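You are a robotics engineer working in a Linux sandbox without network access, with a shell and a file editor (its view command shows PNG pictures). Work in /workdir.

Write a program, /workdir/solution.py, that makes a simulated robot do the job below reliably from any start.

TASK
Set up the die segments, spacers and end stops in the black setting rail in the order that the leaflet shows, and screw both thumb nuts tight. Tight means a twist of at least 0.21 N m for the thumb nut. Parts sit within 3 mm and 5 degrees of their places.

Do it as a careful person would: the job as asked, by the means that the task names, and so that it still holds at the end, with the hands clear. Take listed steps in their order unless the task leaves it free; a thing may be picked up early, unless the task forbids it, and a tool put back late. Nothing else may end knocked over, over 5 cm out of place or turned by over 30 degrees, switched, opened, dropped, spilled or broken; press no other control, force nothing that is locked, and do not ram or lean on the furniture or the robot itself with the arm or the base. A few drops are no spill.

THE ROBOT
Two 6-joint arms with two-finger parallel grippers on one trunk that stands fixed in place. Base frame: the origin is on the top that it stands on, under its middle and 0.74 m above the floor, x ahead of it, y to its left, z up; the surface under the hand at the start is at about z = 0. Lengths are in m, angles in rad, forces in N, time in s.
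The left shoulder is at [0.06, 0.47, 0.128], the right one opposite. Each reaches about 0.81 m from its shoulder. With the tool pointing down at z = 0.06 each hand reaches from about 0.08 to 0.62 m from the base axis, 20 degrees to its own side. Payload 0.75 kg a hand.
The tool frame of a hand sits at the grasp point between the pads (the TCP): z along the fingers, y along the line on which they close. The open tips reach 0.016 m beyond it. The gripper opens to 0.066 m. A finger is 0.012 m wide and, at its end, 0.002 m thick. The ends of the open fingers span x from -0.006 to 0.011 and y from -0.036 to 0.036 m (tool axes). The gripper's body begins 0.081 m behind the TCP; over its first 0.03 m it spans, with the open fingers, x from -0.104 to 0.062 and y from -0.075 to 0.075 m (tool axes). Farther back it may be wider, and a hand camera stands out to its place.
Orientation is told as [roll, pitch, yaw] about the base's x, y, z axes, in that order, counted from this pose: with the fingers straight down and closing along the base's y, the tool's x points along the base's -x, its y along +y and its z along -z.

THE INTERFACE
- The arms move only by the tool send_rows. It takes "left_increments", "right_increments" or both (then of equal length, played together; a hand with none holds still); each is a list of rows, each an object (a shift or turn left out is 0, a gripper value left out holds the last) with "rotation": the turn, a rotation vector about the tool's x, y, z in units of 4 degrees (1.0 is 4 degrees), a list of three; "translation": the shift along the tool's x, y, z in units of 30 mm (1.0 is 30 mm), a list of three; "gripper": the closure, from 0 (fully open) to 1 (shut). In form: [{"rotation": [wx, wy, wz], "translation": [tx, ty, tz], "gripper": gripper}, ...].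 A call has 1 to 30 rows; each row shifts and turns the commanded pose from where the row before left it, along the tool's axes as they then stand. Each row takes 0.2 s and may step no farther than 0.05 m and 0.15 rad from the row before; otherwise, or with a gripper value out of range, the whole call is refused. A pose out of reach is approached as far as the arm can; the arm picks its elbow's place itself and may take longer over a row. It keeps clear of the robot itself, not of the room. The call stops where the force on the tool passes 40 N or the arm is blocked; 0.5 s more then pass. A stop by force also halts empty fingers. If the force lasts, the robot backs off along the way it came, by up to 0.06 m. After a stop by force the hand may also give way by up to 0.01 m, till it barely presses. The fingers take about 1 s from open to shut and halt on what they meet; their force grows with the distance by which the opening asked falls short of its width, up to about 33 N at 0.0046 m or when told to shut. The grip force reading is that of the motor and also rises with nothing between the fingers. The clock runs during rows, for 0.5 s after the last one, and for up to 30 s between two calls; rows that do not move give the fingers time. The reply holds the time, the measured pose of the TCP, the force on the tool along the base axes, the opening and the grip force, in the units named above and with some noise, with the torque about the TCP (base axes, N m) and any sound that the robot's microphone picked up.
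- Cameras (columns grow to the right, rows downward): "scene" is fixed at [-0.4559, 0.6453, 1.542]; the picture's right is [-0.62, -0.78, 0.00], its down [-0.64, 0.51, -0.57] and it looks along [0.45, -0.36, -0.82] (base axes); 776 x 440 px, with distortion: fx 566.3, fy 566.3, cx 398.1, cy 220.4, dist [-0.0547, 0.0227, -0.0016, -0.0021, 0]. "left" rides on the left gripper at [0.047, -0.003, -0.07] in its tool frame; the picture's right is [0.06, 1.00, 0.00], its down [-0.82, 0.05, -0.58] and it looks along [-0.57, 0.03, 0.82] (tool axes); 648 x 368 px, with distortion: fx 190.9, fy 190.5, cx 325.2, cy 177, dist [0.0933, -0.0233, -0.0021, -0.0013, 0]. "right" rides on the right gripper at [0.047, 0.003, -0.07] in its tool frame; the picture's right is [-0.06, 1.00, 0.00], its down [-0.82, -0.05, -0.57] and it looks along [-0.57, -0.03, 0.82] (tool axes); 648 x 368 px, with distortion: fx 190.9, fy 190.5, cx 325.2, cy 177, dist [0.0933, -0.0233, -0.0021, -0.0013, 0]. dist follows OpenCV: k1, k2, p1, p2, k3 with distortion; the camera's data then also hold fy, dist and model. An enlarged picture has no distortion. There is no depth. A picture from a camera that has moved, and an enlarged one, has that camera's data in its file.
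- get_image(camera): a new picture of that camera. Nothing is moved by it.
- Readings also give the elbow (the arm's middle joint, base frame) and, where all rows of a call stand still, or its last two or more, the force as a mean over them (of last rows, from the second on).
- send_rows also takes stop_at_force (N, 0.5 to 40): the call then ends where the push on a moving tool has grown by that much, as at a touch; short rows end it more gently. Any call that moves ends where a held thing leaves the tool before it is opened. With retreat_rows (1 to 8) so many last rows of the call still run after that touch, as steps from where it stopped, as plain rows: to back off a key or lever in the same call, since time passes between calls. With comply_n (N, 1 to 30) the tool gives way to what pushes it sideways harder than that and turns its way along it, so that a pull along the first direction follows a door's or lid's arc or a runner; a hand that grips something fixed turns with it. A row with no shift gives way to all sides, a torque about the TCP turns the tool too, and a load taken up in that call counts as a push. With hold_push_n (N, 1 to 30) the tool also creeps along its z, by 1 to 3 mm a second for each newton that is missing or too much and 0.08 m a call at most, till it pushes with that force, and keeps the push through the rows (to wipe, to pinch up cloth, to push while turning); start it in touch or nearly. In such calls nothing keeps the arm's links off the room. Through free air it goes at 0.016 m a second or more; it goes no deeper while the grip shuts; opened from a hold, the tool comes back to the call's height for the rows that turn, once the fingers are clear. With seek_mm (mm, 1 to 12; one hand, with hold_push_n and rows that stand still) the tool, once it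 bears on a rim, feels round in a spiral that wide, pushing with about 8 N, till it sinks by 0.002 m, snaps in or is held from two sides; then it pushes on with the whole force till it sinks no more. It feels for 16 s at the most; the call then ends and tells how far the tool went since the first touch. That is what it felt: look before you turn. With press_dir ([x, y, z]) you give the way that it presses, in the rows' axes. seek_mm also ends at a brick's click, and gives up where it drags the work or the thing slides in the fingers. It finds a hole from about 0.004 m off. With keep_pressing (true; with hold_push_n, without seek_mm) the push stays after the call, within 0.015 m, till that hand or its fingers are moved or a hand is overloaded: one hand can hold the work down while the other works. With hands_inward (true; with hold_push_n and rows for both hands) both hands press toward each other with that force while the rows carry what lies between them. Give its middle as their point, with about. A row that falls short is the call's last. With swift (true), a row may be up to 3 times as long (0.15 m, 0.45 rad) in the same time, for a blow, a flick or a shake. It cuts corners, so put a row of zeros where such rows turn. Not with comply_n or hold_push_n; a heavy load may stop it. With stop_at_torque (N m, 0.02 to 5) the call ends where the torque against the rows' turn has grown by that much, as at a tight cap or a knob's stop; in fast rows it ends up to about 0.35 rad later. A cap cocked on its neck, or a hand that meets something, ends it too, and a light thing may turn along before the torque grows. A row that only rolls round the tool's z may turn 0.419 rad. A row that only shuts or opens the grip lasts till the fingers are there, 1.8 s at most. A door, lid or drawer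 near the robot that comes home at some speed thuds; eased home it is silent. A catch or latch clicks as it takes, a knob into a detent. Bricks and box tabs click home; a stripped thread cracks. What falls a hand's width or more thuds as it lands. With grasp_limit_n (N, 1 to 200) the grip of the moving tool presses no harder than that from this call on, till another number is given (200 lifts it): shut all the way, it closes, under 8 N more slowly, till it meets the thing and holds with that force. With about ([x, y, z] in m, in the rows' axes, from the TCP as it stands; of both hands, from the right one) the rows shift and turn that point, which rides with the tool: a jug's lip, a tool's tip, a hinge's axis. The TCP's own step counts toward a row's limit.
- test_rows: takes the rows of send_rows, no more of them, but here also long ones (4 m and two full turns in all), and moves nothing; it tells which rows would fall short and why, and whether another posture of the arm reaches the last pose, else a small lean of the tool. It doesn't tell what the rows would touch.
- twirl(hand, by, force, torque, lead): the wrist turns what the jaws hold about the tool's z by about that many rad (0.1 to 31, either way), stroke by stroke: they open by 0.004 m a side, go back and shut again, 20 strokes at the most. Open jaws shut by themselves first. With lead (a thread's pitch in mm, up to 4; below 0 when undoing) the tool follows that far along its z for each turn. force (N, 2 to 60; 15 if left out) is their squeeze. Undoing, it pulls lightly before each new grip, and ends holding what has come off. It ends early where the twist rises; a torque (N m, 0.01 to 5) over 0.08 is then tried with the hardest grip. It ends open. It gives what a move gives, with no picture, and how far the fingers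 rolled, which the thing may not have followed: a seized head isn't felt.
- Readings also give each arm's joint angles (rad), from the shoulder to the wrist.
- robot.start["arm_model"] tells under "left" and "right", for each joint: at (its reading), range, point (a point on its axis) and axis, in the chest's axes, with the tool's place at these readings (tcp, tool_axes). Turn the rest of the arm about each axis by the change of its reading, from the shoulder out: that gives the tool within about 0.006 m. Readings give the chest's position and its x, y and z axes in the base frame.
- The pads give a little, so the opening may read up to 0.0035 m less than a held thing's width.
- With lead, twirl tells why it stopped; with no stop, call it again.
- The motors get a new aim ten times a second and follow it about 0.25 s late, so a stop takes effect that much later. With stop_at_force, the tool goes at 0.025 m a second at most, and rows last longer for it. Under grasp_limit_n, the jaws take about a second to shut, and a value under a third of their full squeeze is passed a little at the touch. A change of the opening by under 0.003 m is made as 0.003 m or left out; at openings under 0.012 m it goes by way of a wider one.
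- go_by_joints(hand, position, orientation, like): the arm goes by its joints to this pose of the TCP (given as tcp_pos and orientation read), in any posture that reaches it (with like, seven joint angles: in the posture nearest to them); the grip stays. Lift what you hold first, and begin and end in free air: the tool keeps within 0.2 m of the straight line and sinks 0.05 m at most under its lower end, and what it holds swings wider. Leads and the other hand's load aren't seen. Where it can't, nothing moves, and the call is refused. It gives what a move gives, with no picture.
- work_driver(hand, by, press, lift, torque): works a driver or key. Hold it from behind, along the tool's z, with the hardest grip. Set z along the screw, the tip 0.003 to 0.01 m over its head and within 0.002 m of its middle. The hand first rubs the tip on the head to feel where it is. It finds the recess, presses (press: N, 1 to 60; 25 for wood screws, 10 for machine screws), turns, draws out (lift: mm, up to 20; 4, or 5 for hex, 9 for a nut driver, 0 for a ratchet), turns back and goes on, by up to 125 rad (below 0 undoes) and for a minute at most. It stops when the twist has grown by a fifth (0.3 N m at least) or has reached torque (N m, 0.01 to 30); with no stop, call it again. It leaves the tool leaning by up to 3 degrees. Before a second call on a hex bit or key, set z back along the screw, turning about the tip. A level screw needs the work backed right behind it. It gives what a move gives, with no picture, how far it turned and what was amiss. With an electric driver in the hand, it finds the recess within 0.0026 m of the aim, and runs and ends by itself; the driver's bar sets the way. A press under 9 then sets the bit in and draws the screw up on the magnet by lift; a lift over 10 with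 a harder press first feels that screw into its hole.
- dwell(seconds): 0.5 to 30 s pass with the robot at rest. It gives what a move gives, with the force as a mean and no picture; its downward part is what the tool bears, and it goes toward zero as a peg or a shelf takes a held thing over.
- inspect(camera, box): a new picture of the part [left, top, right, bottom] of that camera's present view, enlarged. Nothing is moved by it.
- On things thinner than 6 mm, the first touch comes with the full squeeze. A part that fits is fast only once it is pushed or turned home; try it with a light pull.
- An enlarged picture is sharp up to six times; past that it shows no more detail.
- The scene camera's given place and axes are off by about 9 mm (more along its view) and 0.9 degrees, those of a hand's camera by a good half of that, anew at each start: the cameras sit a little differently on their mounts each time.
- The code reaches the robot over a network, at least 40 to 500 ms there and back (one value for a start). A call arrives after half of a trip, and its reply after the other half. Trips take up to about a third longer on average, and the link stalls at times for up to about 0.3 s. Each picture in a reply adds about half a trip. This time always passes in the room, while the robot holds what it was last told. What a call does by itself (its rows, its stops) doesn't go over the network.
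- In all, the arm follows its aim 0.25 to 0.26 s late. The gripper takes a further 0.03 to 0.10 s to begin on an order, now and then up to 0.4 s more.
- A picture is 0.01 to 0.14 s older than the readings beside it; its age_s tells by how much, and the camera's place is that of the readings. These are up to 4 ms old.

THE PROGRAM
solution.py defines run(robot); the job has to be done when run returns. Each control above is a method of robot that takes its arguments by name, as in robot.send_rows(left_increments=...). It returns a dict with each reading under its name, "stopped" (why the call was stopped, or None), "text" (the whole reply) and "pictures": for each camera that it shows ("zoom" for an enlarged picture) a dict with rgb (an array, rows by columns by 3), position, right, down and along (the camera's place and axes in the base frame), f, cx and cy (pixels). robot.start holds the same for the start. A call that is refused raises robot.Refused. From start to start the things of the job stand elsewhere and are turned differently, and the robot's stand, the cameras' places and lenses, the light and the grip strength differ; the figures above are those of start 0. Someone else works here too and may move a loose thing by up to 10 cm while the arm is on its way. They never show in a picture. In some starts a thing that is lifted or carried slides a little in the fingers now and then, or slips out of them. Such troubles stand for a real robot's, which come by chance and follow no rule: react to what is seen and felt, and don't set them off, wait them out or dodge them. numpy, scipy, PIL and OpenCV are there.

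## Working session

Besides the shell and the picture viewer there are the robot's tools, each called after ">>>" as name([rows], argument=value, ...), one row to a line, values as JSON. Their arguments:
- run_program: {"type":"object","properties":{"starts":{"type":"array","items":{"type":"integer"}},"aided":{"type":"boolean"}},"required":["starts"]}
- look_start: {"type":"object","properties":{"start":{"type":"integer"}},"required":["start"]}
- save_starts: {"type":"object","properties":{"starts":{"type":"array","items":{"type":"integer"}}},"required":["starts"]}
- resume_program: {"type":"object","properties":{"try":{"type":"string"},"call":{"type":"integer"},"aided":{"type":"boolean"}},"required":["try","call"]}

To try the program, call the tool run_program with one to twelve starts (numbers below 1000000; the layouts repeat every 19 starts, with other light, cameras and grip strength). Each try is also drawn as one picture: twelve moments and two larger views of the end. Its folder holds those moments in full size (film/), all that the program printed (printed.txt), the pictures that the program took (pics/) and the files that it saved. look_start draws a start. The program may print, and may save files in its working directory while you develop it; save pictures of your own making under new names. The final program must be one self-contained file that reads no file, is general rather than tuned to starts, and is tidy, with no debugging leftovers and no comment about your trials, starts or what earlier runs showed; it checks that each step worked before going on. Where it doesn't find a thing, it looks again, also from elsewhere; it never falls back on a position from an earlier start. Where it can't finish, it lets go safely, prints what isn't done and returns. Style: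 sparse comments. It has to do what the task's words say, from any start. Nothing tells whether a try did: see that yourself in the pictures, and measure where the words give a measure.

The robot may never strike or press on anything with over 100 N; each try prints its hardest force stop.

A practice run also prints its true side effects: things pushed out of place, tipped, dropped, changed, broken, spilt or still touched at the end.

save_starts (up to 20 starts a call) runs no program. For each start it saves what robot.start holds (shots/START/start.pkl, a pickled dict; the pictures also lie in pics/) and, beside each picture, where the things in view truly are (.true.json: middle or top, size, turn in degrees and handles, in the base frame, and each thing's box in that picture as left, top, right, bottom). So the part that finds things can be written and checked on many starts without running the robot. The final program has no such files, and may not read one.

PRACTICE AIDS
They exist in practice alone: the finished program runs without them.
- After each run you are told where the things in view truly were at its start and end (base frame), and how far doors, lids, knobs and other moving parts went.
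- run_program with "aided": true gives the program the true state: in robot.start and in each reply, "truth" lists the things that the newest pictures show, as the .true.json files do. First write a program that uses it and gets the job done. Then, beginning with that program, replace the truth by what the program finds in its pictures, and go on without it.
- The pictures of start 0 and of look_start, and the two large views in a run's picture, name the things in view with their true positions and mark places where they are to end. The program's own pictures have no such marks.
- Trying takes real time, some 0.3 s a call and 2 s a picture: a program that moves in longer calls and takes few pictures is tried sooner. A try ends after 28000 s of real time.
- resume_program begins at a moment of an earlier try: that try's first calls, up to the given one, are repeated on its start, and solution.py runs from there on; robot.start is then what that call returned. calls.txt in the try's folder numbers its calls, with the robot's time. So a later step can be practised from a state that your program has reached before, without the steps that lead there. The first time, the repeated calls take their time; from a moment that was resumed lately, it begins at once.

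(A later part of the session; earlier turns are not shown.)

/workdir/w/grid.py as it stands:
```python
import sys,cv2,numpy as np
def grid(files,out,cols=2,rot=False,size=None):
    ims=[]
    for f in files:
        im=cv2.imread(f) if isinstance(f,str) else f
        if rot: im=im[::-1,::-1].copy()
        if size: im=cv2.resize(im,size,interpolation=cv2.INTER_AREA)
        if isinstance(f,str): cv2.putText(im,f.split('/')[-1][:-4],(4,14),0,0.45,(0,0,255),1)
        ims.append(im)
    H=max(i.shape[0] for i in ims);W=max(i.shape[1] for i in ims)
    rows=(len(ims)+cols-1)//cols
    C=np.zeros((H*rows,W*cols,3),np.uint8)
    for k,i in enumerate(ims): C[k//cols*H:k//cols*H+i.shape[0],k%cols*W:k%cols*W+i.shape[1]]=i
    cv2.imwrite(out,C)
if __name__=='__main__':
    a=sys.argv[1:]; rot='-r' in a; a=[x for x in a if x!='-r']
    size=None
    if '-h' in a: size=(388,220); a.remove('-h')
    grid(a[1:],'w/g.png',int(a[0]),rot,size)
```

```bash
cd /workdir && cat w/src/j_job.py
```

```text
# ---------------------------------------------------------------- the job

SLOT_LEAD, THREAD_LENGTH, STROKE = 5.0, 8.0, 5.4
TWIST_AIMED, TWIST_NEEDED = 0.38, 0.29


class Place:
    def __init__(self, shape, x, z, play):
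        self.shape, self.T, self.play = shape, pose((x, 0, z)), play
        self.tight = shape is not NUT

    def error(self, part):
        """The part's offset from this place, and its angle to it."""
        flips = [pose(R=turn(z=yaw)) for yaw in (0, np.pi)]
        angle = np.arccos(min(part.T[2, 2], 1)) if self.shape is NUT else norm(rotvec(part.T @ flips)).min()
        return part.middle - at(self.T, self.shape.middle), angle

    def holds(self, part, play=None):
        offset, angle = self.error(part)
        return part.shape is self.shape and (np.abs(offset) < (play or self.play, 2.5, 2.5)).all() and angle < 4.5 * DEG


def lay_out(order):
    """The places in the rail, in the order in which the leaflet fills them."""
    row = []
    for colour, lengths in order:
        row += [SPACER] * bool(row) + [DIES[colour, length] for length in lengths]
    places, x = [], 18 - STUD_X
    for shape, gaps in zip(row, np.linspace(0.6, 1.8, len(row))):
        length = np.ptp(shape.bounds[:, 0])
        places.append(Place(shape, x + gaps + length / 2, 13, min(3 - gaps, 2)))
        x += length
    left, right = ([Place(STOP, x, 20, 2.5), Place(NUT, x, 74, 2.5)] for x in (-STUD_X, STUD_X))
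    return left + places + right


def holds(arm):
    return abs(arm.opening + 1 - grip_width(arm.held.shape, inv(arm.held.T))) < 3.5


def round_nut(arm, nut, roll):
    """The tool pose that puts the wrist's axis on a nut's."""
    q = arm.cal.joints(pose(nut.T[:3, 3] + 20.5 * EZ, DOWN) @ inv(arm.cal.flange(arm.q)) @ arm.tool)
    return arm.cal.tool(np.r_[q[:5], roll])


def twist_firmly(arm):
    """Turns on in small steps with the full grip; gives the twist that was held over two steps."""
    arm.shut()
    twists, reached = [0.0], 0.0
    while len(twists) < 8 and reached < TWIST_AIMED and twists[-1] > reached - 0.12 and arm.opening > 25:
        arm.roll(0.035)
        twists.append(arm.twist if arm.opening > 25 else 0.0)
        reached = max(reached, np.mean(twists[-2:]))
    log('  twists', *twists[1:], 'opening', arm.opening)  #D
    return reached


class Job(Bench):
    def refit(self, part, views, slack=(3, 3, 0.7, 0.01, 0.01, 0.1)):
        """Measures a part afresh; tells whether it is still about where it was."""
        fit = Fit(part.shape, part.T, views, self.known(part), slack, (4, 2, 1, 0.6))
        log_fit('refit', fit, part, views, self.known(part))  #D
        if fit.support > 0.38 and fit.count > 40:
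            part.T = fit.T
            return True
        return False

    def lose(self, part):
        self.parts.remove(part)
        self.scene = part.middle
        raise Failed(f"the {part.shape.name} is not where it was")

    def measure_held(self, arm):
        """Finds how the part sits in the fingers."""
        shape = arm.held.shape
        if not holds(arm):
            raise Failed(f"the {shape.name} is not properly in the fingers")
        guess = Body(shape, arm.tool @ arm.held.T)
        view = arm.photo(guess.middle, 0.85 * shape.radius + 5)
        tool = arm.cal.tool(view.q)
        guess, pad = Body(shape, tool @ arm.held.T), at(tool, PAD_DEPTH * EZ)
        steps = lattice(spread(-6, 6, 1.5), [0], spread(-6, 9, 1.5), [0], spread(-0.36, 0.36, 0.04), [0])
        moves = tool @ np.array([nudge(np.eye(4), step, PAD_DEPTH * EZ) for step in steps]) @ inv(tool)
        fits = [Fit(shape, T, [view], (), (3, 0.5, 3, 0.02, 0.1, 0.02), (2, 1.2, 0.7, 0.4), pad, tool[:3, :3])
                for T in [guess.T] + best_poses(guess, moves, [view], 3.0, 3)]
        fit = max(fits, key=lambda fit: fit.support + 0.03 * (fit is fits[0]))
        log_fit('held', fit, guess, [view], (), tool)  #D
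        if fit.support < 0.25:
            raise Failed(f"the {shape.name} is not seen in the fingers")
        arm.held = Body(shape, inv(tool) @ fit.T)

    def opening_for(self, part, grip):
        """The opening that leaves the fingers most room on both sides."""
        width, obstacles = grip_width(part.shape, grip), self.obstacles(part)
        return width + max((24, 18, 14, 10, 7, 5), key=lambda extra: min(
            clearances(at(part.T @ grip, hand_cloud(width + extra)), obstacles).min(), 0.7 * extra))

    def take_hold(self, arm, part, grip):
        self.scene = part.middle
        self.tried.append(part.T @ grip)
        self.travel(arm, above(arm, backed_off(part.T @ grip, 32)))
        for gone in self.vanished([arm.photo()]):
            self.scene = gone.middle
            raise Failed(f"the {gone.shape.name} was moved")
        arm.open(self.opening_for(part, grip))
        arm.glide(backed_off(part.T @ grip, 32), pace=20)
        if not self.refit(part, [arm.photo(part.middle, part.shape.radius + 4)]):
            self.lose(part)
        tool = part.T @ grip
        arm.settle(backed_off(tool, 28), 16 * EZ, 1.5, 4)
        arm.glide(tool, pace=8)
        miss = arm.settle(tool, PAD_DEPTH * EZ, 1.0, 1.5, 6)
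        if norm(miss) > 4:
            raise Failed(f"the fingers did not get round the {part.shape.name}")
        arm.shut()
        log('  gripped', arm.opening, grip_width(part.shape, grip))  #D
        self.parts.remove(part)
        arm.held = Body(part.shape, inv(grip))
        if not holds(arm):
            arm.open(self.opening_for(part, grip))
            arm.held = None
            raise Failed(f"the fingers missed the {part.shape.name}")
        arm.friction.forget(0.006)

    def release(self, arm):
        """Opens the fingers where the part stands; gives the part."""
        part = Body(arm.held.shape, arm.tool @ arm.held.T)
        arm.open(self.opening_for(part, inv(arm.held.T)))
        arm.held = None
        arm.friction.forget(0.006)
        self.parts.append(part)
        return part

    def step_back(self, arm, part):
        """Draws the hand off a part and checks how it stands."""
        arm.glide(backed_off(arm.tool, 32))
        if not self.refit(part, [arm.photo(part.middle, part.shape.radius + 4)], (3, 3, 1, 0.03, 0.03, 0.1)):
            self.lose(part)

    def carry(self, arm, route):
        """Takes the held part to just over its destination, planning anew if it slides in the fingers."""
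        self.rise(arm)
        self.measure_held(arm)
        for _ in range(3):
            T, home = route.destination(arm)
            log('  to', T[:3, 3], T[:3, 2], home)  #D
            gate = pose(SLOT_LEAD * (home and arm.held.shape not in (STOP, NUT)) * EX) @ T
            gate[2, 3] = {STOP: STUD_TOP + 10, NUT: STUD_TOP + 14}.get(arm.held.shape, 86) if home else T[2, 3] + 16
            self.scene, seat = T[:3, 3], arm.held.T
            self.travel(arm, above(arm, gate @ inv(seat)))
            arm.glide(gate @ inv(seat), pace=16)
            self.measure_held(arm)
            if norm(apart(inv(arm.held.T), inv(seat)) / (3, 3, 3, 0.09, 0.09, 0.09)) < 1:
                break
        self.steer(arm, gate, 1.5 if home else 3, 4)
        return T, home

    def steer(self, arm, T, across, height, tries=8, free=True):
        return arm.settle(T @ inv(arm.held.T), arm.held.T[:3, 3], across, height, tries, free)

    def set_down(self, arm, T):
        self.steer(arm, pose(4 * EZ) @ T, 3, 1.5)
        arm.glide(pose(-1.5 * EZ) @ T @ inv(arm.held.T), pace=3, free=False)
        log('  set down', apart(arm.tool @ arm.held.T, T) / [1, 1, 1, DEG, DEG, DEG])  #D
        part = self.release(arm)
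        part.T = pose((part.middle - at(T, part.shape.middle)) * (1, 1, 0)) @ T
        self.step_back(arm, part)

    def enter(self, arm, mouth):
        """Dips the held part into an opening, sliding it lightly over the rim; tells whether it went in."""
        self.steer(arm, pose(3 * EZ) @ mouth, 0.6 if arm.held.shape in (STOP, NUT) else 1.1, 1.8)
        aim = np.array([0, 0, -2.0])
        for probe in [(0, 0, 0)] * 4 + circle(1.0, 0, 6):
            arm.glide(pose(aim) @ mouth @ inv(arm.held.T), pace=2, free=False)
            offset = (arm.tool @ arm.held.T - mouth)[:3, 3]
            log('    dip', offset, aim, arm.force)  #D
            if offset[2] < -4 or norm(offset[:2]) > 4.5:
                return norm(offset[:2]) < 4.5
            aim = np.r_[np.clip(aim + 0.6 * (probe - offset), -3, 3)[:2], offset[2] - 4]
        return False

    def slide_home(self, arm, home):
        """Slides the held part along the slot to its place and lets go."""
        lead = 0.0
        for attempt in range(6):
            arm.glide(pose(lead * EX) @ home @ inv(arm.held.T), pace=4, free=False)
            miss = (home - arm.tool @ arm.held.T)[:3, 3]
            log('    settle', miss, lead)  #D
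            if abs(miss[0]) < 0.7 and (miss[2] > -1.5 or attempt):
                break
            lead = np.clip(lead + 0.4 * miss[0], -3, 3)
        part = self.release(arm)
        part.T = pose(-miss[0] * EX) @ home
        self.step_back(arm, part)
        log('  PLACED', part.shape.name, part.middle - at(home, part.shape.middle))  #D

    def insert(self, arm, home):
        """Lowers the held part into the rail's slot or over a stud."""
        shape = arm.held.shape
        on_stud = shape in (STOP, NUT)
        mouth = pose((STUD_TOP - home[2, 3] - FOOT_HEIGHT * (shape is STOP)) * EZ if on_stud else (SLOT_LEAD, 0, 15)) @ home
        for _ in range(4):
            arm.glide(pose(6 * EZ) @ mouth @ inv(arm.held.T))
            if self.enter(arm, mouth):
                break
            arm.glide(pose(12 * EZ) @ mouth @ inv(arm.held.T))
            self.measure_held(arm)
        else:
            raise Failed(f"the {shape.name} does not go in")
        if not on_stud:
            arm.glide(pose((3, 0, 1)) @ home @ inv(arm.held.T), pace=6, free=False)
            return self.slide_home(arm, home)
        rest = pose(THREAD_LENGTH * (shape is NUT) * EZ) @ home
        miss = self.steer(arm, pose(-EZ) @ rest, 3, 2.5, 4, False)
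        if norm(miss[:2]) > 6 or (mouth - arm.tool @ arm.held.T)[2, 3] < 6:
            raise Failed(f"the {shape.name} is not on its stud")
        part = self.release(arm)
        part.T = rest
        self.step_back(arm, part)
        log('  PLACED', shape.name, part.T[:3, 3] - rest[:3, 3])  #D

    def nut_height(self, arm, nut):
        view = arm.photo(nut.middle, 24)
        T = best_poses(nut, np.array([pose(z * EZ) for z in spread(-6, 6, 0.5)]), [view], 3.0)[0]
        fit = Fit(NUT, T, [view], (), (1, 1, 3, 0.02, 0.02, 0.01), (2, 1, 0.5))
        log_fit('nut', fit, nut, [view], ())  #D
        if fit.support < 0.45:
            self.lose(nut)
        return fit.T[2, 3]

    def surround(self, arm, nut, roll, across):
        """Centres the open fingers on a nut that is on its stud, and measures its height."""
        arm.open(44)
        arm.roll(roll - arm.q[5])
        axis = (inv(arm.tool) @ arm.cal.flange(arm.q))[:3, 3]
        if norm(arm.settle(round_nut(arm, nut, roll), axis, across, 1.6)) > 4:
            raise Failed("the fingers did not get round the thumb nut")
        nut.T = pose((*nut.T[:2, 3], self.nut_height(arm, nut)))

    def tighten(self, place, nut):
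        """Runs a nut down its stud with a light grip, then twists it tight with a firm one."""
        self.scene, nut.T = nut.middle, pose((place.T[0, 3], 0, nut.T[2, 3]))
        arm = min(self.arms, key=lambda arm: norm(arm.base - nut.middle))
        self.travel(arm, above(arm, round_nut(arm, nut, -STROKE / 2)))
        for _ in range(16):
            self.surround(arm, nut, -STROKE / 2, 1.3)
            left = nut.T[2, 3] - place.T[2, 3]
            squeeze, pace = (14, 0.4) if left > 2.2 else (22, 0.19)
            arm.shut(squeeze)
            stopped = arm.roll(STROKE, pace, stop_at_torque=0.15)
            log('  stroke', left, stopped, arm.q[5], arm.twist, arm.opening)  #D
            twists = [0.0]
            while left < (2.5 if stopped else 0.5) and len(twists) < 6 and max(twists) < TWIST_AIMED:
                self.surround(arm, nut, arm.q[5] - np.pi * (arm.q[5] > 1), 0.8)
                twists.append(twist_firmly(arm))
            if max(twists) > TWIST_NEEDED:
                place.tight = True
                arm.open(44)
                return self.step_back(arm, nut)
        raise Failed("the thumb nut does not come tight")

    def drag(self, part):
        """Draws a part that cannot be gripped towards free room, with the fingertips on its top."""
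        self.scene = part.middle
        for arm, tool, way in drags(self.arms, part, self.obstacles(part)):
            if self.untried(tool):
                break
        else:
            raise Failed(f"the {part.shape.name} cannot be reached")
        log('  DRAG', arm.side, tool[:3, 3], tool[:3, 2], way)  #D
        self.tried.append(tool)
        self.travel(arm, above(arm, tool))
        arm.open(8)
        arm.glide(backed_off(tool, 12))
        arm.settle(backed_off(tool, 4), 16 * EZ, 1.5, 1.5)
        arm.glide(pose(-5 * EZ) @ tool, pose(way - 5 * EZ) @ tool, pace=3, free=False)
        self.rise(arm)
        self.parts.remove(part)
        self.look_again()

    def untried(self, tool):
        return sum(norm(apart(tool, old) / (8, 8, 8, 0.3, 0.3, 0.3)) < 1 for old in self.tried) < 2

    def fill(self, place):
        """Moves a fitting part one step on: to its place, or to where it can be regripped."""
        part = min(self.loose_parts(place), key=lambda part: -1000 if norm(place.error(part)[0]) < 25 else part.middle[0])
        log('FILL', place.shape.name, place.T[:3, 3], 'from', part.middle, 'up', part.T[:3, 2])  #D
        offset, angle = place.error(part)
        if part.shape is NUT and norm(offset[:2]) < 3 and offset[2] < THREAD_LENGTH + 3 and angle < 0.3:
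            return self.tighten(place, part)
        route = Route(self.arms, part.shape, place.T, self.obstacles(part))
        for arm, grip in route.pickings(part.T):
            if self.untried(part.T @ grip):
                break
        else:
            return self.drag(part)
        log('  picking', *DEV['pick'])  #D
        self.take_hold(arm, part, grip)
        if part.shape not in (STOP, NUT) and place.holds(part, 12) and abs(grip[1, 1]) > 0.9:
            arm.held.T = inv(arm.tool) @ part.T
            return self.slide_home(arm, pose(-place.error(part)[0][0] * EX) @ part.T)
        T, home = self.carry(arm, route)
        if home:
            self.insert(arm, T)
        else:
            self.set_down(arm, T)

    def empty_hands(self):
        """Puts down on the table whatever is still held after a mishap."""
        for arm in self.arms:
            arm.friction = Friction()
            if arm.held and arm.opening > 6:
                self.rise(arm)
                spot = min(free_spots(self.arms, self.obstacles()), key=lambda spot: abs(norm(spot - arm.base) - 380))
                tool = arm.tool
                tool = arm.eased(pose(spot + 60 * EZ, tool[:3, :3]))
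                self.travel(arm, above(arm, tool))
                points = at(tool, np.r_[hand_cloud(FULL_OPENING), at(arm.held.T, arm.held.shape.cloud)])
                arm.glide(pose((2 - points[:, 2].min()) * EZ) @ tool, pace=6, free=False)
            if arm.held:
                arm.held, self.scene = None, arm.tool[:3, 3]
                arm.open()
            self.rise(arm)

    def look_again(self):
        self.search(self.look_round(np.r_[self.scene[:2], 30]))
        if self.missing():
            self.search(self.survey())

    def audit(self):
        """Measures all that stands in the rail afresh."""
        views = [view for x in (-125, -42, 42, 125) for view in self.look_round(np.array([x, 0, 55.0]), 1)]
        for part in [part for part in self.parts if any(place.holds(part) for place in self.places)]:
            if not self.refit(part, views[1::2], (2, 1, 1, 0.03, 0.03, 0.03)):
                self.lose(part)
        log('  AUDIT', np.array([min((place.error(part)[0][0] for part in self.parts if part.shape is place.shape), key=abs) for place in self.places]))  #D

    def unfinished(self):
        return [place for place in self.places if not (place.tight and any(map(place.holds, self.parts)))]

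    def prepare(self):
        views = self.explore()
        self.places = lay_out((("yellow", (40, 15, 25)), ("blue", (25, 40, 15)), ("green", (15, 25, 40))))
        self.wanted = Counter(place.shape for place in self.places)
        self.tried, self.scene = [], np.zeros(3)
        self.search(views)

    def loose_parts(self, place):
        return [part for part in self.parts if part.shape is place.shape
                and not any(other.holds(part, 12) for other in self.places if other is not place)]

    def work(self):
        """Fills the places in turn until an audit finds all in order, or no more headway is made."""
        troubled, fewest, patience = False, np.inf, 0
        for _ in range(STEPS):
            checkpoint(self)  #D
            if len(self.unfinished()) < fewest:
                fewest, patience, self.tried = len(self.unfinished()), 24, []
            patience -= 1
            if patience < 0:
                break
            try:
                if troubled:
                    self.empty_hands()
                    self.look_again()
                    troubled = False
                elif not self.unfinished():
                    self.audit()
                    if not self.unfinished():
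                        break
                elif self.loose_parts(self.unfinished()[0]):
                    self.fill(self.unfinished()[0])
                else:
                    self.search(self.survey())
                    patience -= 8
            except Failed as trouble:
                log('TROUBLE', trouble)  #D
                troubled = True
        for arm in self.arms:
            self.park(arm)
        log('END', [place.shape.name for place in self.unfinished()])  #D
```

```bash
cd /workdir && cat w/sm.py w/lg.py w/lib.py w/ed.py; ls runs | tail -30; du -sh runs; df -h /workdir | tail -1
```

```text
import sys,glob,re
# one-glance summary of runs
for d in sorted(glob.glob(f'/workdir/runs/{sys.argv[1]}*'),key=lambda d:int(d.split('start')[1])):
    try: L=open(d+'/log.txt').read().split('\n')
    except Exception: continue
    P=[re.search(r'\[\s*(\S+)',l)[1] for l in L if 'PLACED' in l]
    print('==',d.split('/')[-1],'placed',len(P),'setdowns',sum('set down' in l for l in L),"dips",sum(" dip " in l for l in L),([l for l in L if 'CHECKP' in l] or [''])[-1].replace('CHECKPOINT',''))
    k=0
    for l in L:
        if re.search('TROUBLE|DRAG|SOUND|twists|AUDIT|END|Error|vanished',l) or ' STOP ' in l and 'torque grew' not in l and 'left the tool' not in l:
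            k+=1
            if k<14 or 'END' in l: print('  ',re.sub(' +',' ',l).replace('; the commanded pose is now the measured one','').replace(' mm die segment','')[:130])
import sys,re
# compact log: runs of settle lines are shown as their count and last miss
L=open(sys.argv[1] if '/' in sys.argv[1] else f'/workdir/runs/{sys.argv[1]}/log.txt').read().split('\n')
a,b=(int(sys.argv[2]),int(sys.argv[3])) if len(sys.argv)>3 else (0,1e9)
run=[];n=0
for l in L:
    m=re.match(r' *(\d+) +\d+ ',l); n=int(m[1]) if m else n
    if not a<=n<=b: continue
    if ' settle ' in l: run.append(re.search(r'\[.*?\]',l)[0]); continue
    if run: print(f'{"":14}settle',' '.join(run)); run=[]
    if 'identify' in l and n<60 or 'CHECKP' in l or l.startswith('    ~') or not l: continue
    print(re.sub(r'  +','  ',l)[:200])
import glob,pickle,sys,time
sys.path.insert(0,'/workdir/w')
from grid import grid
for _f in sorted(glob.glob('/workdir/w/src/*.py')):
    exec(compile(open(_f).read(),_f,'exec'))
np.set_printoptions(suppress=True,linewidth=170,precision=2)
cv2.setNumThreads(1)
def unpack(d,valid):
    v=View.__new__(View)
    v.rgb=cv2.imdecode(d['rgb'],1); v.f=d['f']; v.centre=d['centre']; v.size=d['size']; v.valid=valid if d['wide'] else None
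    v.T=d['T']; v.q=d['q']; v.table=d['table']
    S={'upper arm':UPPER_LINK,'forearm':LOWER_LINK,'palm':PALM}
    v.screens=[Body(S[n] if n in S else make_fingers(d.get('opening',66)),T,m) for n,T,m in d['screens']]
    return v
LEN={'short':15,'middle':25,'long':40,'longest':60}
def shape_of(name):
    w=name.split()
    if w[0] in LEN: return DIES[w[1],LEN[w[0]]]
    return {'spacer':SPACER,'end':STOP,'thumb':NUT}.get(w[0])
def load(s):
    f=sorted(glob.glob(f'/workdir/runs/*_start{s}/survey.pkl'))[-1]
    D=pickle.load(open(f,'rb'))
    D['wide']=[[unpack(d,D['valid']) for d in l] for l in D['wide']]
    D['zoom']=[unpack(d,D['valid']) for d in D['zoom']]
    D['things']=[(shape_of(t['name']),at(D['W'],np.array(t['centre'])*1000),t) for t in D['truth'] if shape_of(t['name'])]
    return D
def draw(v,bodies,col=(0,255,255),im=None,gamma=0.7,others=()):
    if im is None: im=(255*(v.rgb[...,::-1]/255.)**gamma).astype(np.uint8).copy()
    for b in bodies:
        p,uv,n=edge_points(v,b,[o for o in others if o is not b],3)
        for u in uv: im[int(round(u[1])),int(round(u[0]))]=col
    return im
exec(compile(open('/workdir/w/dev.py').read(),'/workdir/w/dev.py','exec'))
def sub(f,a,b,n=1):
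    p='/workdir/w/src/'+f; s=open(p).read()
    assert s.count(a)==n,(f,a,s.count(a))
    open(p,'w').write(s.replace(a,b))
def between(f,a,b,new):
    p='/workdir/w/src/'+f; s=open(p).read()
    assert s.count(a)==1,(f,a,s.count(a))
    i=s.index(a); j=s.index(b,i+len(a)) if b else len(s)
    open(p,'w').write(s[:i]+new+s[j:])
011_start4
012_start1
012_start10
012_start3
012_start5
012_start6
012_start7
012_start8
012_start9
013_start1
014_start16
015_start1
015_start11
015_start12
015_start13
015_start14
015_start15
015_start5
015_start8
016_start5
017_start5
018_start5
019_start1
019_start17
019_start18
019_start19
019_start23
019_start29
019_start31
019_start33
4.3G	runs
/dev/vda        252G  5.7G   76G   7% /
```

```bash
cd /workdir && python3 w/lg.py 019_start17 470 510 | cut -c1-200; echo; python3 w/lg.py 019_start23 315 345 | cut -c1-200
```

```text
 470  846  dip [-3.1 -1.1 6.5] [0. 0. -2.] [-4.1 7.4 27.7]
 471  848  dip [-3. -1.8 6.1] [1.8 0.6 2.5] [4.9 20.9 14.5]
 472  850  dip [-3.3 -2.5 6.4] [3. 1.7 2.1] [1.4 19.8 16.9]
 473  852  dip [-3.1 -2.3 5.7] [3. 3. 2.4] [-5.7 13.6 16.6]
 474  854  dip [-3.2 -2.2 5.8] [3. 3. 1.7] [-2. 16.9 19.7]
 475  856  dip [-3.1 -2.4 5.7] [3. 3. 1.8] [-8.2 14.4 17.1]
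 476  858  dip [-3. -2.3 5.5] [3. 3. 1.7] [-4.6 15. 18.1]
 477  861  dip [-3.1 -2.9 6.] [3. 3. 1.5] [-6.6 14.8 20.1]
 478  863  dip [-3. -2.9 5.9] [3. 3. 2.] [-7.2 13. 19.1]
 479  865  dip [-3.2 -2.6 6.2] [3. 3. 1.9] [-3.5 13.6 22.4]
 481  866  held spacer n 158 sup 0.93 moved [0. -0. 0.] [0.1 0. 0.1] at [62.4 5.2 57.]
              settle [-3.8 -3.9 -2.3] [-2.1 -3.3 -3.3] [-1.7 -3.7 -3.2] [-1.6 -4. -3.6] [-1.4 -4.1 -3.5] [-1.2 -4. -3.5] [-1.3 -3.8 -3.5] [-1.3 -3.8 -3.6] [-1.3 -3.7 -3.5]
 491  880  STOP send_rows stopped in row 5 (right hand): the force on the tool passed its limit at 45 N (the readings are from after the stop); the commanded pose is now the measured one time: 880.0 |
 491  880 TROUBLE the right arm: stopped in row 5 (right hand): the force on the tool passed its limit at 45 N (the readings are from after the stop); the commanded pose is now the measured one
 505  910  identify spacer [131.4 -159.5 22.2] up [-0. 0. 1.] sup 0.89 paint 0.83 merit 11308 rival 0.00 upright
 505  910  stock 18 missing [] strangers []
 505  910 FILL spacer [49.6 0. 13.] from [131.4 -159.5 22.2] up [-0. 0. 1.]
 505  910  picking right cost 1.16 grip z [0. 0. -1.] y [0. 1. 0.]
 510  920  refit spacer n 162 sup 0.85 moved [-0.3 0.1 -0.6] [-0. -0.2 0.2] at [131.1 -159.4 21.5]

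 316  577  refit blue 25 m n 158 sup 0.91 moved [-1.6 0.3 -0.] [-0. 0.8 0.1] at [-29.6 0.3 43.5]
 316  577  PLACED blue 25 mm die segment [-1.4 0.3 -0.]
 316  577 FILL blue 40 mm die segment [4.4 0. 13.] from [-518.6 107.1 31.1] up [-0. -0. 1.]
 316  577  picking left cost 2.12 grip z [0.2 -0. -1.] y [-0. -1. 0.]
 322  586  refit blue 40 m n 279 sup 0.93 moved [-0.6 -0.4 -0.2] [-0.2 -0.1 0.] at [-519.2 106.7 30.9]
              settle [-0.1 -1.9 -4.5] [-0. 1.3 0.9] [-0.9 -0.9 -0.6] [-0.7 -0.5 -0.4]
 326  591  gripped 19.60 20.00
 328  593  held blue 40 m n 302 sup 0.93 moved [-0.5 -0.1 0.1] [0.4 0. -0.2] at [-515.8 103.2 131.8]
 328  593  to [4.4 0. 13.] [0. 0. 1.] True
 332  603  held blue 40 m n 288 sup 0.91 moved [0.5 0.1 3.5] [-0.3 2.2 0.1] at [10.5 1.7 114.9]
 332  603  destination inf 3.93
 332  603  to [-24. -126.1 0.] [0. 0. 1.] False
 333  607  STOP send_rows stopped in row 4 (left hand): the force on the tool passed its limit at 40 N (the readings are from after the stop); the commanded pose is now the measured one time: 607.1 | 
 333  607 TROUBLE the left arm: stopped in row 4 (left hand): the force on the tool passed its limit at 40 N (the readings are from after the stop); the commanded pose is now the measured one
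```

```bash
cd /workdir && python3 w/lg.py 019_start17 425 470 | cut -c1-200; python3 w/lg.py 019_start17 505 560 | cut -c1-200; echo; python3 w/lg.py 019_start23 333 380 | cut -c1-200; sed -n 328,336p runs/019_start23/calls.log
```

```text
              settle [1.3 -1.5 -3.3] [1.4 -1.5 -3.5] [1.5 -1.6 -3.6]
 428  784  dip [-2.2 2.8 7.9] [0. 0. -2.] [-0.7 -3.9 25.2]
 429  786  dip [1. -0.4 6.1] [1.3 -1.7 3.9] [6.5 8. 4.4]
 430  787  dip [1.6 -0.8 5.9] [0.8 -1.4 2.1] [-6. -7.5 15.5]
 431  789  dip [-0.2 1. 6.7] [-0.2 -0.9 1.9] [-10.6 -10.8 16.]
 432  791  dip [-0.6 1.5 7.] [-0.1 -1.5 2.7] [3.7 0.4 17.9]
 433  793  dip [-0.1 0.7 6.4] [0.8 -2.1 3.] [5.8 3.2 13.9]
 434  794  dip [-0.3 0.8 6.8] [0.9 -1.9 2.4] [0.1 -1. 16.6]
 435  796  dip [-0.3 0.7 6.7] [0.6 -2.1 2.8] [3.2 1. 14.2]
 436  798  dip [-0.2 0.7 6.6] [0.2 -2.8 2.7] [4.7 3.9 14.2]
 437  800  dip [-0.1 0.7 6.6] [0.4 -3. 2.6] [8. 4.7 14.8]
 439  801  held spacer n 157 sup 0.94 moved [0. -0. -0.] [0.1 -0. 0.1] at [54.3 -0.6 58.]
              settle [0.3 -1.6 -2.8] [0.6 -2. -3.3] [0.8 -2.6 -3.8] [0.8 -2.7 -4.] [0.8 -2.4 -3.9] [0.6 -1.6 -3.6] [0.3 -1.4 -3.5] [0.4 -1.6 -3.8] [0.1 -1.8 -3.2]
 449  815  dip [-1. 2.8 7.3] [0. 0. -2.] [-3.6 -7.3 28.8]
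 450  816  dip [0.3 1.1 6.] [0.6 -1.7 3.3] [12.8 8. 12.3]
 451  818  dip [-0.1 1.4 7.] [0.4 -2.3 2.] [5.4 -1.9 26.]
 452  820  dip [0.5 1. 6.6] [0.5 -3. 3.] [15.7 7.5 16.9]
 453  822  dip [0.6 0.8 6.7] [0.2 -3. 2.6] [7.8 1.8 21.6]
 454  824  dip [0.7 0.5 6.4] [0.4 -3. 2.7] [4.8 0.1 20.5]
 455  825  dip [0.6 0.9 6.6] [-0.1 -2.7 2.4] [-0.1 -7.4 23.4]
 456  827  dip [0.8 0.8 6.2] [-0.9 -2.9 2.6] [-3. -10.8 27.]
 457  829  dip [-0. 1.3 6.6] [-1.9 -3. 2.2] [-6.4 -13.7 22.5]
 458  831  dip [0.2 1.1 6.3] [-1.9 -3. 2.6] [-1.8 -8.8 22.4]
 460  832  held spacer n 157 sup 0.94 moved [-0. 0. -0.] [0. -0.1 0.] at [54. -1.6 56.2]
              settle [4. -0.4 -2.4] [3. 1.2 -2.6] [2.9 1.8 -2.9] [2.9 1.6 -2.9] [2.9 1.6 -2.8] [2.7 1.7 -2.7] [2.7 1.8 -2.6] [2.7 1.6 -2.8] [2.8 1.5 -2.8]
 470  846  dip [-3.1 -1.1 6.5] [0. 0. -2.] [-4.1 7.4 27.7]
 505  910  identify spacer [131.4 -159.5 22.2] up [-0. 0. 1.] sup 0.89 paint 0.83 merit 11308 rival 0.00 upright
 505  910  stock 18 missing [] strangers []
 505  910 FILL spacer [49.6 0. 13.] from [131.4 -159.5 22.2] up [-0. 0. 1.]
 505  910  picking right cost 1.16 grip z [0. 0. -1.] y [0. 1. 0.]
 510  920  refit spacer n 162 sup 0.85 moved [-0.3 0.1 -0.6] [-0. -0.2 0.2] at [131.1 -159.4 21.5]
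              settle [-0.5 -0.6 -7.5] [0. -0.9 0.4] [-0.5 0.3 1.5]
 513  926  gripped 25.00 26.00
 515  928  held spacer n 196 sup 0.95 moved [-0.7 0.1 -1.7] [-0.3 -1.3 0.] at [132.1 -160.1 136.8]
 515  928  to [49.6 0. 13.] [0. 0. 1.] True
 518  934  held spacer n 189 sup 0.93 moved [-0.3 -0. 0.6] [-0.3 1.5 -0.1] at [53.3 0.5 106.]
              settle [0.2 -0.4 1.6] [-0.2 0.4 0.3] [-0.8 1.7 -2.4] [-0.1 0.5 0.8]
 522  941  dip [-1.4 0.8 -2.1] [0. 0. -2.] [-0.3 0.3 2.9]
 523  942  dip [0.7 -0.2 -7.] [0.8 -0.5 -6.1] [4.4 5.7 -0.2]
              settle [-0.1 -0.2 -0.3]
 528  949  refit spacer n 165 sup 0.80 moved [0.1 0.6 0.3] [0. -0.3 -0.] at [49.8 0.6 34.7]
 528  949  PLACED spacer [0.2 0.6 0.3]
 528  949 FILL green 15 mm die segment [67.3 0. 13.] from [378.7 -42.6 43.6] up [-0. 0. 1.]
 528  949  picking right cost 1.95 grip z [0. 0. -1.] y [-0. -1. 0.]
 534  959  refit green 15  n 190 sup 0.94 moved [0.3 0.3 0.1] [-0. 0.5 0.4] at [379. -42.3 43.7]
              settle [2.6 -1.2 -3.3] [0.5 -0.7 -1.] [0.6 -0.5 -1.7] [0.8 0.2 -0.7]
 538  966  gripped 23.40 24.00
 540  968  held green 15  n 222 sup 0.95 moved [1.1 0.1 0.9] [-0.1 0.4 0.1] at [378.5 -43.7 141.5]
 540  968  to [67.3 0. 13.] [0. 0. 1.] True
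 543  978  held green 15  n 227 sup 0.90 moved [0. -0.1 -0.2] [-0.2 -0.3 -0.1] at [71.5 -0.6 117.1]
              settle [0.7 -0.5 -0.6] [-0.8 1.5 -3.7] [-0.7 0.6 0.1]
 546  983  dip [0.6 -0.3 -2.4] [0. 0. -2.] [2.1 3. 1.4]
 547  985  dip [1.1 0.4 -6.] [-0.4 0.2 -6.4] [1.9 1.2 2.5]
              settle [-1.1 -0.6 0.6] [0.2 -0.8 0.2]
 553  993  refit green 15  n 125 sup 0.91 moved [-0.6 0.1 -0.6] [0.3 0.6 -0.] at [66.5 0.1 42.9]
 553  993  PLACED green 15 mm die segment [-0.8 0.1 -0.6]
 553  993 FILL green 25 mm die segment [87.4 0. 13.] from [511.4 30.2 30.6] up [-0. -0. 1.]
 553  993  picking right cost 1.16 grip z [0. 0. -1.] y [0. 1. 0.]
 559  1006  refit green 25  n 215 sup 0.98 moved [0.1 0.1 0.1] [-0.2 0.4 0.1] at [511.6 30.3 30.7]

 333  607  STOP send_rows stopped in row 4 (left hand): the force on the tool passed its limit at 40 N (the readings are from after the stop); the commanded pose is now the measured one time: 607.1 | 
 333  607 TROUBLE the left arm: stopped in row 4 (left hand): the force on the tool passed its limit at 40 N (the readings are from after the stop); the commanded pose is now the measured one
 348  633  identify blue 40 m [-191.4 -145.5 30.2] up [0. -0. 1.] sup 0.80 paint 1.02 merit 24148 rival 0.69 upright
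 348  633  stock 18 missing [] strangers [(array([-174.7, -37. , 63.4]), 40.5)]
 348  633 FILL blue 40 mm die segment [4.4 0. 13.] from [-191.4 -145.5 30.2] up [0. -0. 1.]
 348  633  picking left cost 2.02 grip z [-0.2 0. -1.] y [0. 1. 0.]
 353  640  refit blue 40 m n 276 sup 0.82 moved [-0.8 -0.2 -0.] [0.1 -0.3 -0.] at [-192.2 -145.7 30.2]
              settle [-1.8 -0.7 -4.9] [-0.3 -0. -0.2] [-0.5 0.4 -0.3]
 356  645  gripped 19.60 20.00
 358  647  held blue 40 m n 298 sup 0.90 moved [-0.6 0. -0.5] [-0. 0.2 -0.1] at [-192.5 -146.7 138.7]
 358  647  to [4.4 0. 13.] [0. 0. 1.] True
 361  655  held blue 40 m n 297 sup 0.92 moved [-0.2 0. -0.3] [0. 0.3 0.1] at [8.7 1. 116.3]
              settle [1.4 0.3 0.2] [2.9 0.5 6.2] [2.1 0.5 5.3] [-0.3 0.3 0.7]
 365  661  dip [3.2 1.5 4.] [0. 0. -2.] [10.4 -17. -2.2]
 366  663  dip [1.3 -0.3 3.9] [-1.9 -0.9 -0.] [11.1 -16.7 -2.6]
 367  664  dip [-2. -0.6 0.8] [-2.7 -0.8 -0.1] [8. -12.1 -0.9]
 368  666  dip [0.8 -0.1 0.5] [-1.5 -0.4 -3.2] [-9.9 14.2 -5.1]
 369  667  dip [0.3 -0.5 -1.3] [-1.9 -0.3 -3.5] [6.8 -10.3 -0.7]
 370  669  dip [1. -0.1 -1.7] [-1.6 0.2 -5.3] [1. -1.6 -1.3]
 371  670  dip [-0.2 0.1 -3.] [-2.2 0.9 -5.7] [-5.4 5.6 -4.1]
 372  672  dip [1.3 0. -0.7] [-2.6 1.2 -7.] [2.8 -6.1 -0.6]
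 373  673  dip [1.1 -0.1 -2.] [-3. 0.9 -4.7] [5.9 -11.6 -3.6]
 374  675  dip [-0.5 0.1 -5.8] [-3. 0.3 -6.] [5.2 -8.1 -4.1]
328 593.4 left inspect [-513.62, 102.94, 155.07] q [-0.0276, 0.16, 1.6266, 0.105, 1.3448, 1.6583] c [-0.0341, 0.1367, 1.5904, 0.1184, 1.3559, 1.6697] w 19.6 None F [0.3, -0.3, -8.6]
329 595.1 left send_rows [-514.66, 101.29, 164.53] q [-0.0265, 0.1514, 1.6064, 0.1069, 1.3778, 1.665] c [-0.0335, 0.1426, 1.572, 0.1228, 1.3887, 1.6704] w 19.6 33.1 F [-1.0, -0.7, -7.3]
330 601.9 left send_rows [5.72, 1.76, 166.72] q [-0.9805, 0.7418, 0.6532, -0.1411, 1.5314, -2.5845] c [-0.9855, 0.7431, 0.6437, -0.1472, 1.5314, -2.581] w 19.6 33.0 F [-10.4, 16.6, -9.2]
331 603.2 left send_rows [7.19, 0.66, 141.61] q [-0.9805, 0.8072, 0.6095, -0.1501, 1.5691, -2.5921] c [-0.9836, 0.8125, 0.5965, -0.16, 1.5699, -2.5848] w 19.6 33.2 F [-10.9, 16.9, -8.3]
332 603.2 left inspect [7.19, 0.66, 141.61] q [-0.9805, 0.8072, 0.6095, -0.1501, 1.5691, -2.5921] c [-0.9836, 0.8125, 0.5965, -0.16, 1.5699, -2.5848] w 19.6 None F [-10.9, 16.9, -8.3]
333 607.1 left send_rows [7.08, 1.14, 137.85] q [-0.9809, 0.7975, 0.6405, -0.1464, 1.5435, -2.5864] c [-0.9831, 0.6956, 0.6499, -0.1523, 1.5349, -2.5761] w 19.6 33.1 F [-4.5, 7.6, -5.3]
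334 608.6 left send_rows [3.57, -2.01, 162.72] q [-0.9809, 0.7328, 0.6813, -0.15, 1.5285, -2.5819] c [-0.9778, 0.6935, 0.6817, -0.1526, 1.5216, -2.5811] w 19.6 33.1 F [11.6, -18.2, 1.5]
335 609.9 left send_rows [2.5, -1.9, 168.78] q [-0.9806, 0.7117, 0.7014, -0.1473, 1.5136, -2.5808] c [-0.9794, 0.6699, 0.7049, -0.1525, 1.5062, -2.5789] w 19.6 33.3 F [12.6, -18.0, 0.5]
336 613.2 left send_rows [-204.07, -149.93, 173.86] q [-1.0216, -0.2258, 2.0194, -0.1503, 1.1332, -2.5837] c [-1.0229, -0.2399, 2.0208, -0.1496, 1.1371, -2.5859] w 19.6 32.4 F [4.8, -7.5, -2.9]
```

```bash
cd /workdir && ls runs/019_start17 | grep -E '^o04[4-9]' ; cat w/vv.py
```

```text
o0460_held.jpg
o0481_held.jpg
# show stored views: vv.py RUN cols n...
exec(open('/workdir/w/lib.py').read())
import subprocess
R='/workdir/runs/'+sys.argv[1]+'/'; ims=[]
for n in sys.argv[3:]:
    o=glob.glob(R+f'o{int(n):04}_*.jpg')
    im=cv2.imread(o[0]) if o else overlay(load_view(R+f'v{int(n):04}.pk'),[])
    cv2.imwrite(f'/tmp/{n}.png',im); ims.append(f'/tmp/{n}.png')
subprocess.run(['python3','/workdir/w/grid.py',sys.argv[2]]+ims)
```

```bash
cd /workdir && export OMP_NUM_THREADS=1 OPENBLAS_NUM_THREADS=1; python3 w/lg.py 019_start17 385 428 | cut -c1-200; python3 w/vv.py 019_start17 2 439 460
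```

```text
 385  706  gripped 19.20 20.00
 387  708  held blue 15 m n 212 sup 0.93 moved [-0.9 -0.1 0.] [0.7 0.2 0.3] at [-403.1 41.5 140.1]
 387  708  to [32. 0. 13.] [0. 0. 1.] True
 390  716  held blue 15 m n 207 sup 0.89 moved [-0.3 -0. 0.5] [0. 0.1 0.3] at [35.8 3.7 120.4]
              settle [1.8 -5.5 -4.2] [1.2 -2. 2.1] [-0.7 1. -0.4] [-0.6 -2.7 -5.6] [0.6 -0.2 1.2]
 395  724  dip [-1.1 2.2 -0.6] [0. 0. -2.] [6.8 -9.6 0.6]
 396  725  dip [-0.6 1.1 -6.3] [0.7 -1.3 -4.6] [7.8 -12.3 -0.2]
              settle [0.1 -1. 0.7]
 401  732  refit blue 15 m n 218 sup 0.84 moved [0.1 -0.5 -0.1] [-0.2 -0.4 0.3] at [32.1 -0.5 43.4]
 401  732  PLACED blue 15 mm die segment [0.1 -0.5 -0.1]
 401  732 FILL spacer [49.6 0. 13.] from [80.2 -99.8 10.1] up [0.6 -0.8 -0.]
 401  732  picking right cost 6.71 grip z [0.8 -0. -0.6] y [-0. -1. 0.]
 408  750  refit spacer n 152 sup 0.94 moved [-0. 0.5 -0.2] [-0.5 0.2 0.2] at [80.1 -99.4 10.]
              settle [2. 2.2 -7.4] [2.6 2.3 -1.2] [0.5 0.7 0.1] [1.2 0.6 -0.5] [0.2 -0.4 -0.5]
 413  758  gripped 25.00 26.00
 415  760  held spacer n 170 sup 0.97 moved [-0.7 0. 0.6] [-0.1 -0.4 -0.] at [84.8 -101.7 121.3]
 415  760  to [49.6 0. 13.] [0. 0. 1.] True
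 418  769  held spacer n 152 sup 0.98 moved [-1.4 -0.1 1.9] [0.1 -0.9 0.2] at [54.4 -0.6 105.6]
              settle [-0.1 -0.4 1.6] [-0.6 1.9 -4.1] [0.5 0.2 -3.4] [0.8 0. -3.1] [1.2 -1.2 -3.1] [1.6 -1.7 -3.6] [1.4 -1.8 -3.6] [1.3 -1.5 -3.3] [1.4 -1.5 -3.5] [1.5 -1.6 -3.6]
 428  784  dip [-2.2 2.8 7.9] [0. 0. -2.] [-0.7 -3.9 25.2]
```

View /workdir/w/g.png

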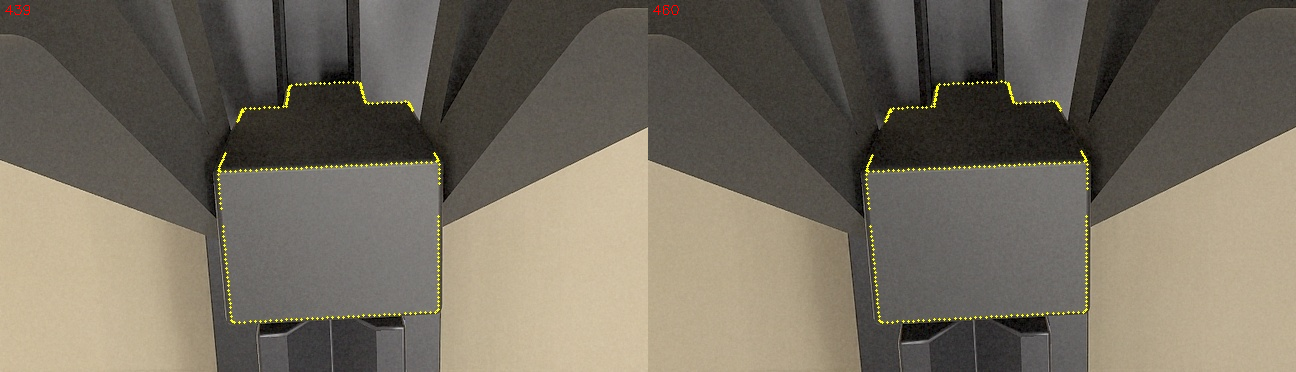

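```bash
cd /workdir && export OMP_NUM_THREADS=1 OPENBLAS_NUM_THREADS=1; ls runs/019_start17 | grep -E '^v00[0-5]' | tr '\n' ' '; ls runs/*/pics | head -30; ls runs | head -20; cat w/grid.py
```

```text
v0003.pk v0004.pk v0006.pk v0008.pk v0010.pk v0011.pk v0013.pk v0015.pk v0017.pk v0018.pk v0020.pk v0022.pk v0024.pk v0026.pk v0029.pk v0030.pk v0032.pk v0034.pk v0036.pk v0037.pk v0039.pk v0041.pk v0043.pk v0044.pk v0046.pk v0048.pk v0050.pk v0052.pk v0055.pk v0058.pk runs/002_start1/pics:
000_left.json
000_left.png
000_right.json
000_right.png
000_scene.json
000_scene.png

runs/003_start1/pics:
000_left.json
000_left.png
000_right.json
000_right.png
000_scene.json
000_scene.png
004_left.json
004_left.png
005_zoom.json
005_zoom.png
006_zoom.json
006_zoom.png
007_zoom.json
007_zoom.png
008_zoom.json
008_zoom.png
009_zoom.json
009_zoom.png
010_zoom.json
010_zoom.png
013_scene.json
002_start1
003_start1
004_start2
004_start3
005_start2
005_start3
006_start9
007_start0
008_start10
008_start12
008_start14
008_start16
008_start4
008_start8
009_start1
009_start2
010_start2
011_start0
011_start1
011_start2
import sys,cv2,numpy as np
def grid(files,out,cols=2,rot=False,size=None):
    ims=[]
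    for f in files:
        im=cv2.imread(f) if isinstance(f,str) else f
        if rot: im=im[::-1,::-1].copy()
        if size: im=cv2.resize(im,size,interpolation=cv2.INTER_AREA)
        if isinstance(f,str): cv2.putText(im,f.split('/')[-1][:-4],(4,14),0,0.45,(0,0,255),1)
        ims.append(im)
    H=max(i.shape[0] for i in ims);W=max(i.shape[1] for i in ims)
    rows=(len(ims)+cols-1)//cols
    C=np.zeros((H*rows,W*cols,3),np.uint8)
    for k,i in enumerate(ims): C[k//cols*H:k//cols*H+i.shape[0],k%cols*W:k%cols*W+i.shape[1]]=i
    cv2.imwrite(out,C)
if __name__=='__main__':
    a=sys.argv[1:]; rot='-r' in a; a=[x for x in a if x!='-r']
    size=None
    if '-h' in a: size=(388,220); a.remove('-h')
    grid(a[1:],'w/g.png',int(a[0]),rot,size)
```

View /workdir/start0/pics/000_scene.png

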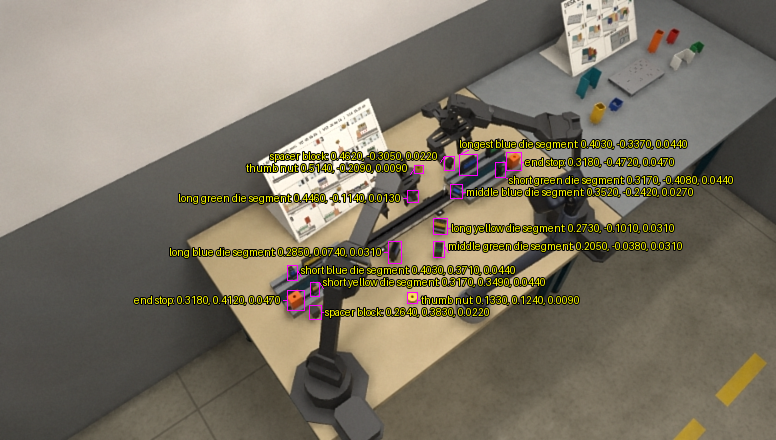

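```bash
cd /workdir && ls runs/003_start1/pics/*.png | tr '\n' ' '; python3 w/grid.py 2 runs/003_start1/pics/004_left.png runs/003_start1/pics/005_zoom.png runs/003_start1/pics/006_zoom.png runs/003_start1/pics/007_zoom.png
```

```text
runs/003_start1/pics/000_left.png runs/003_start1/pics/000_right.png runs/003_start1/pics/000_scene.png runs/003_start1/pics/004_left.png runs/003_start1/pics/005_zoom.png runs/003_start1/pics/006_zoom.png runs/003_start1/pics/007_zoom.png runs/003_start1/pics/008_zoom.png runs/003_start1/pics/009_zoom.png runs/003_start1/pics/010_zoom.png runs/003_start1/pics/013_scene.png runs/003_start1/pics/014_zoom.png runs/003_start1/pics/015_zoom.png runs/003_start1/pics/016_zoom.png 
```

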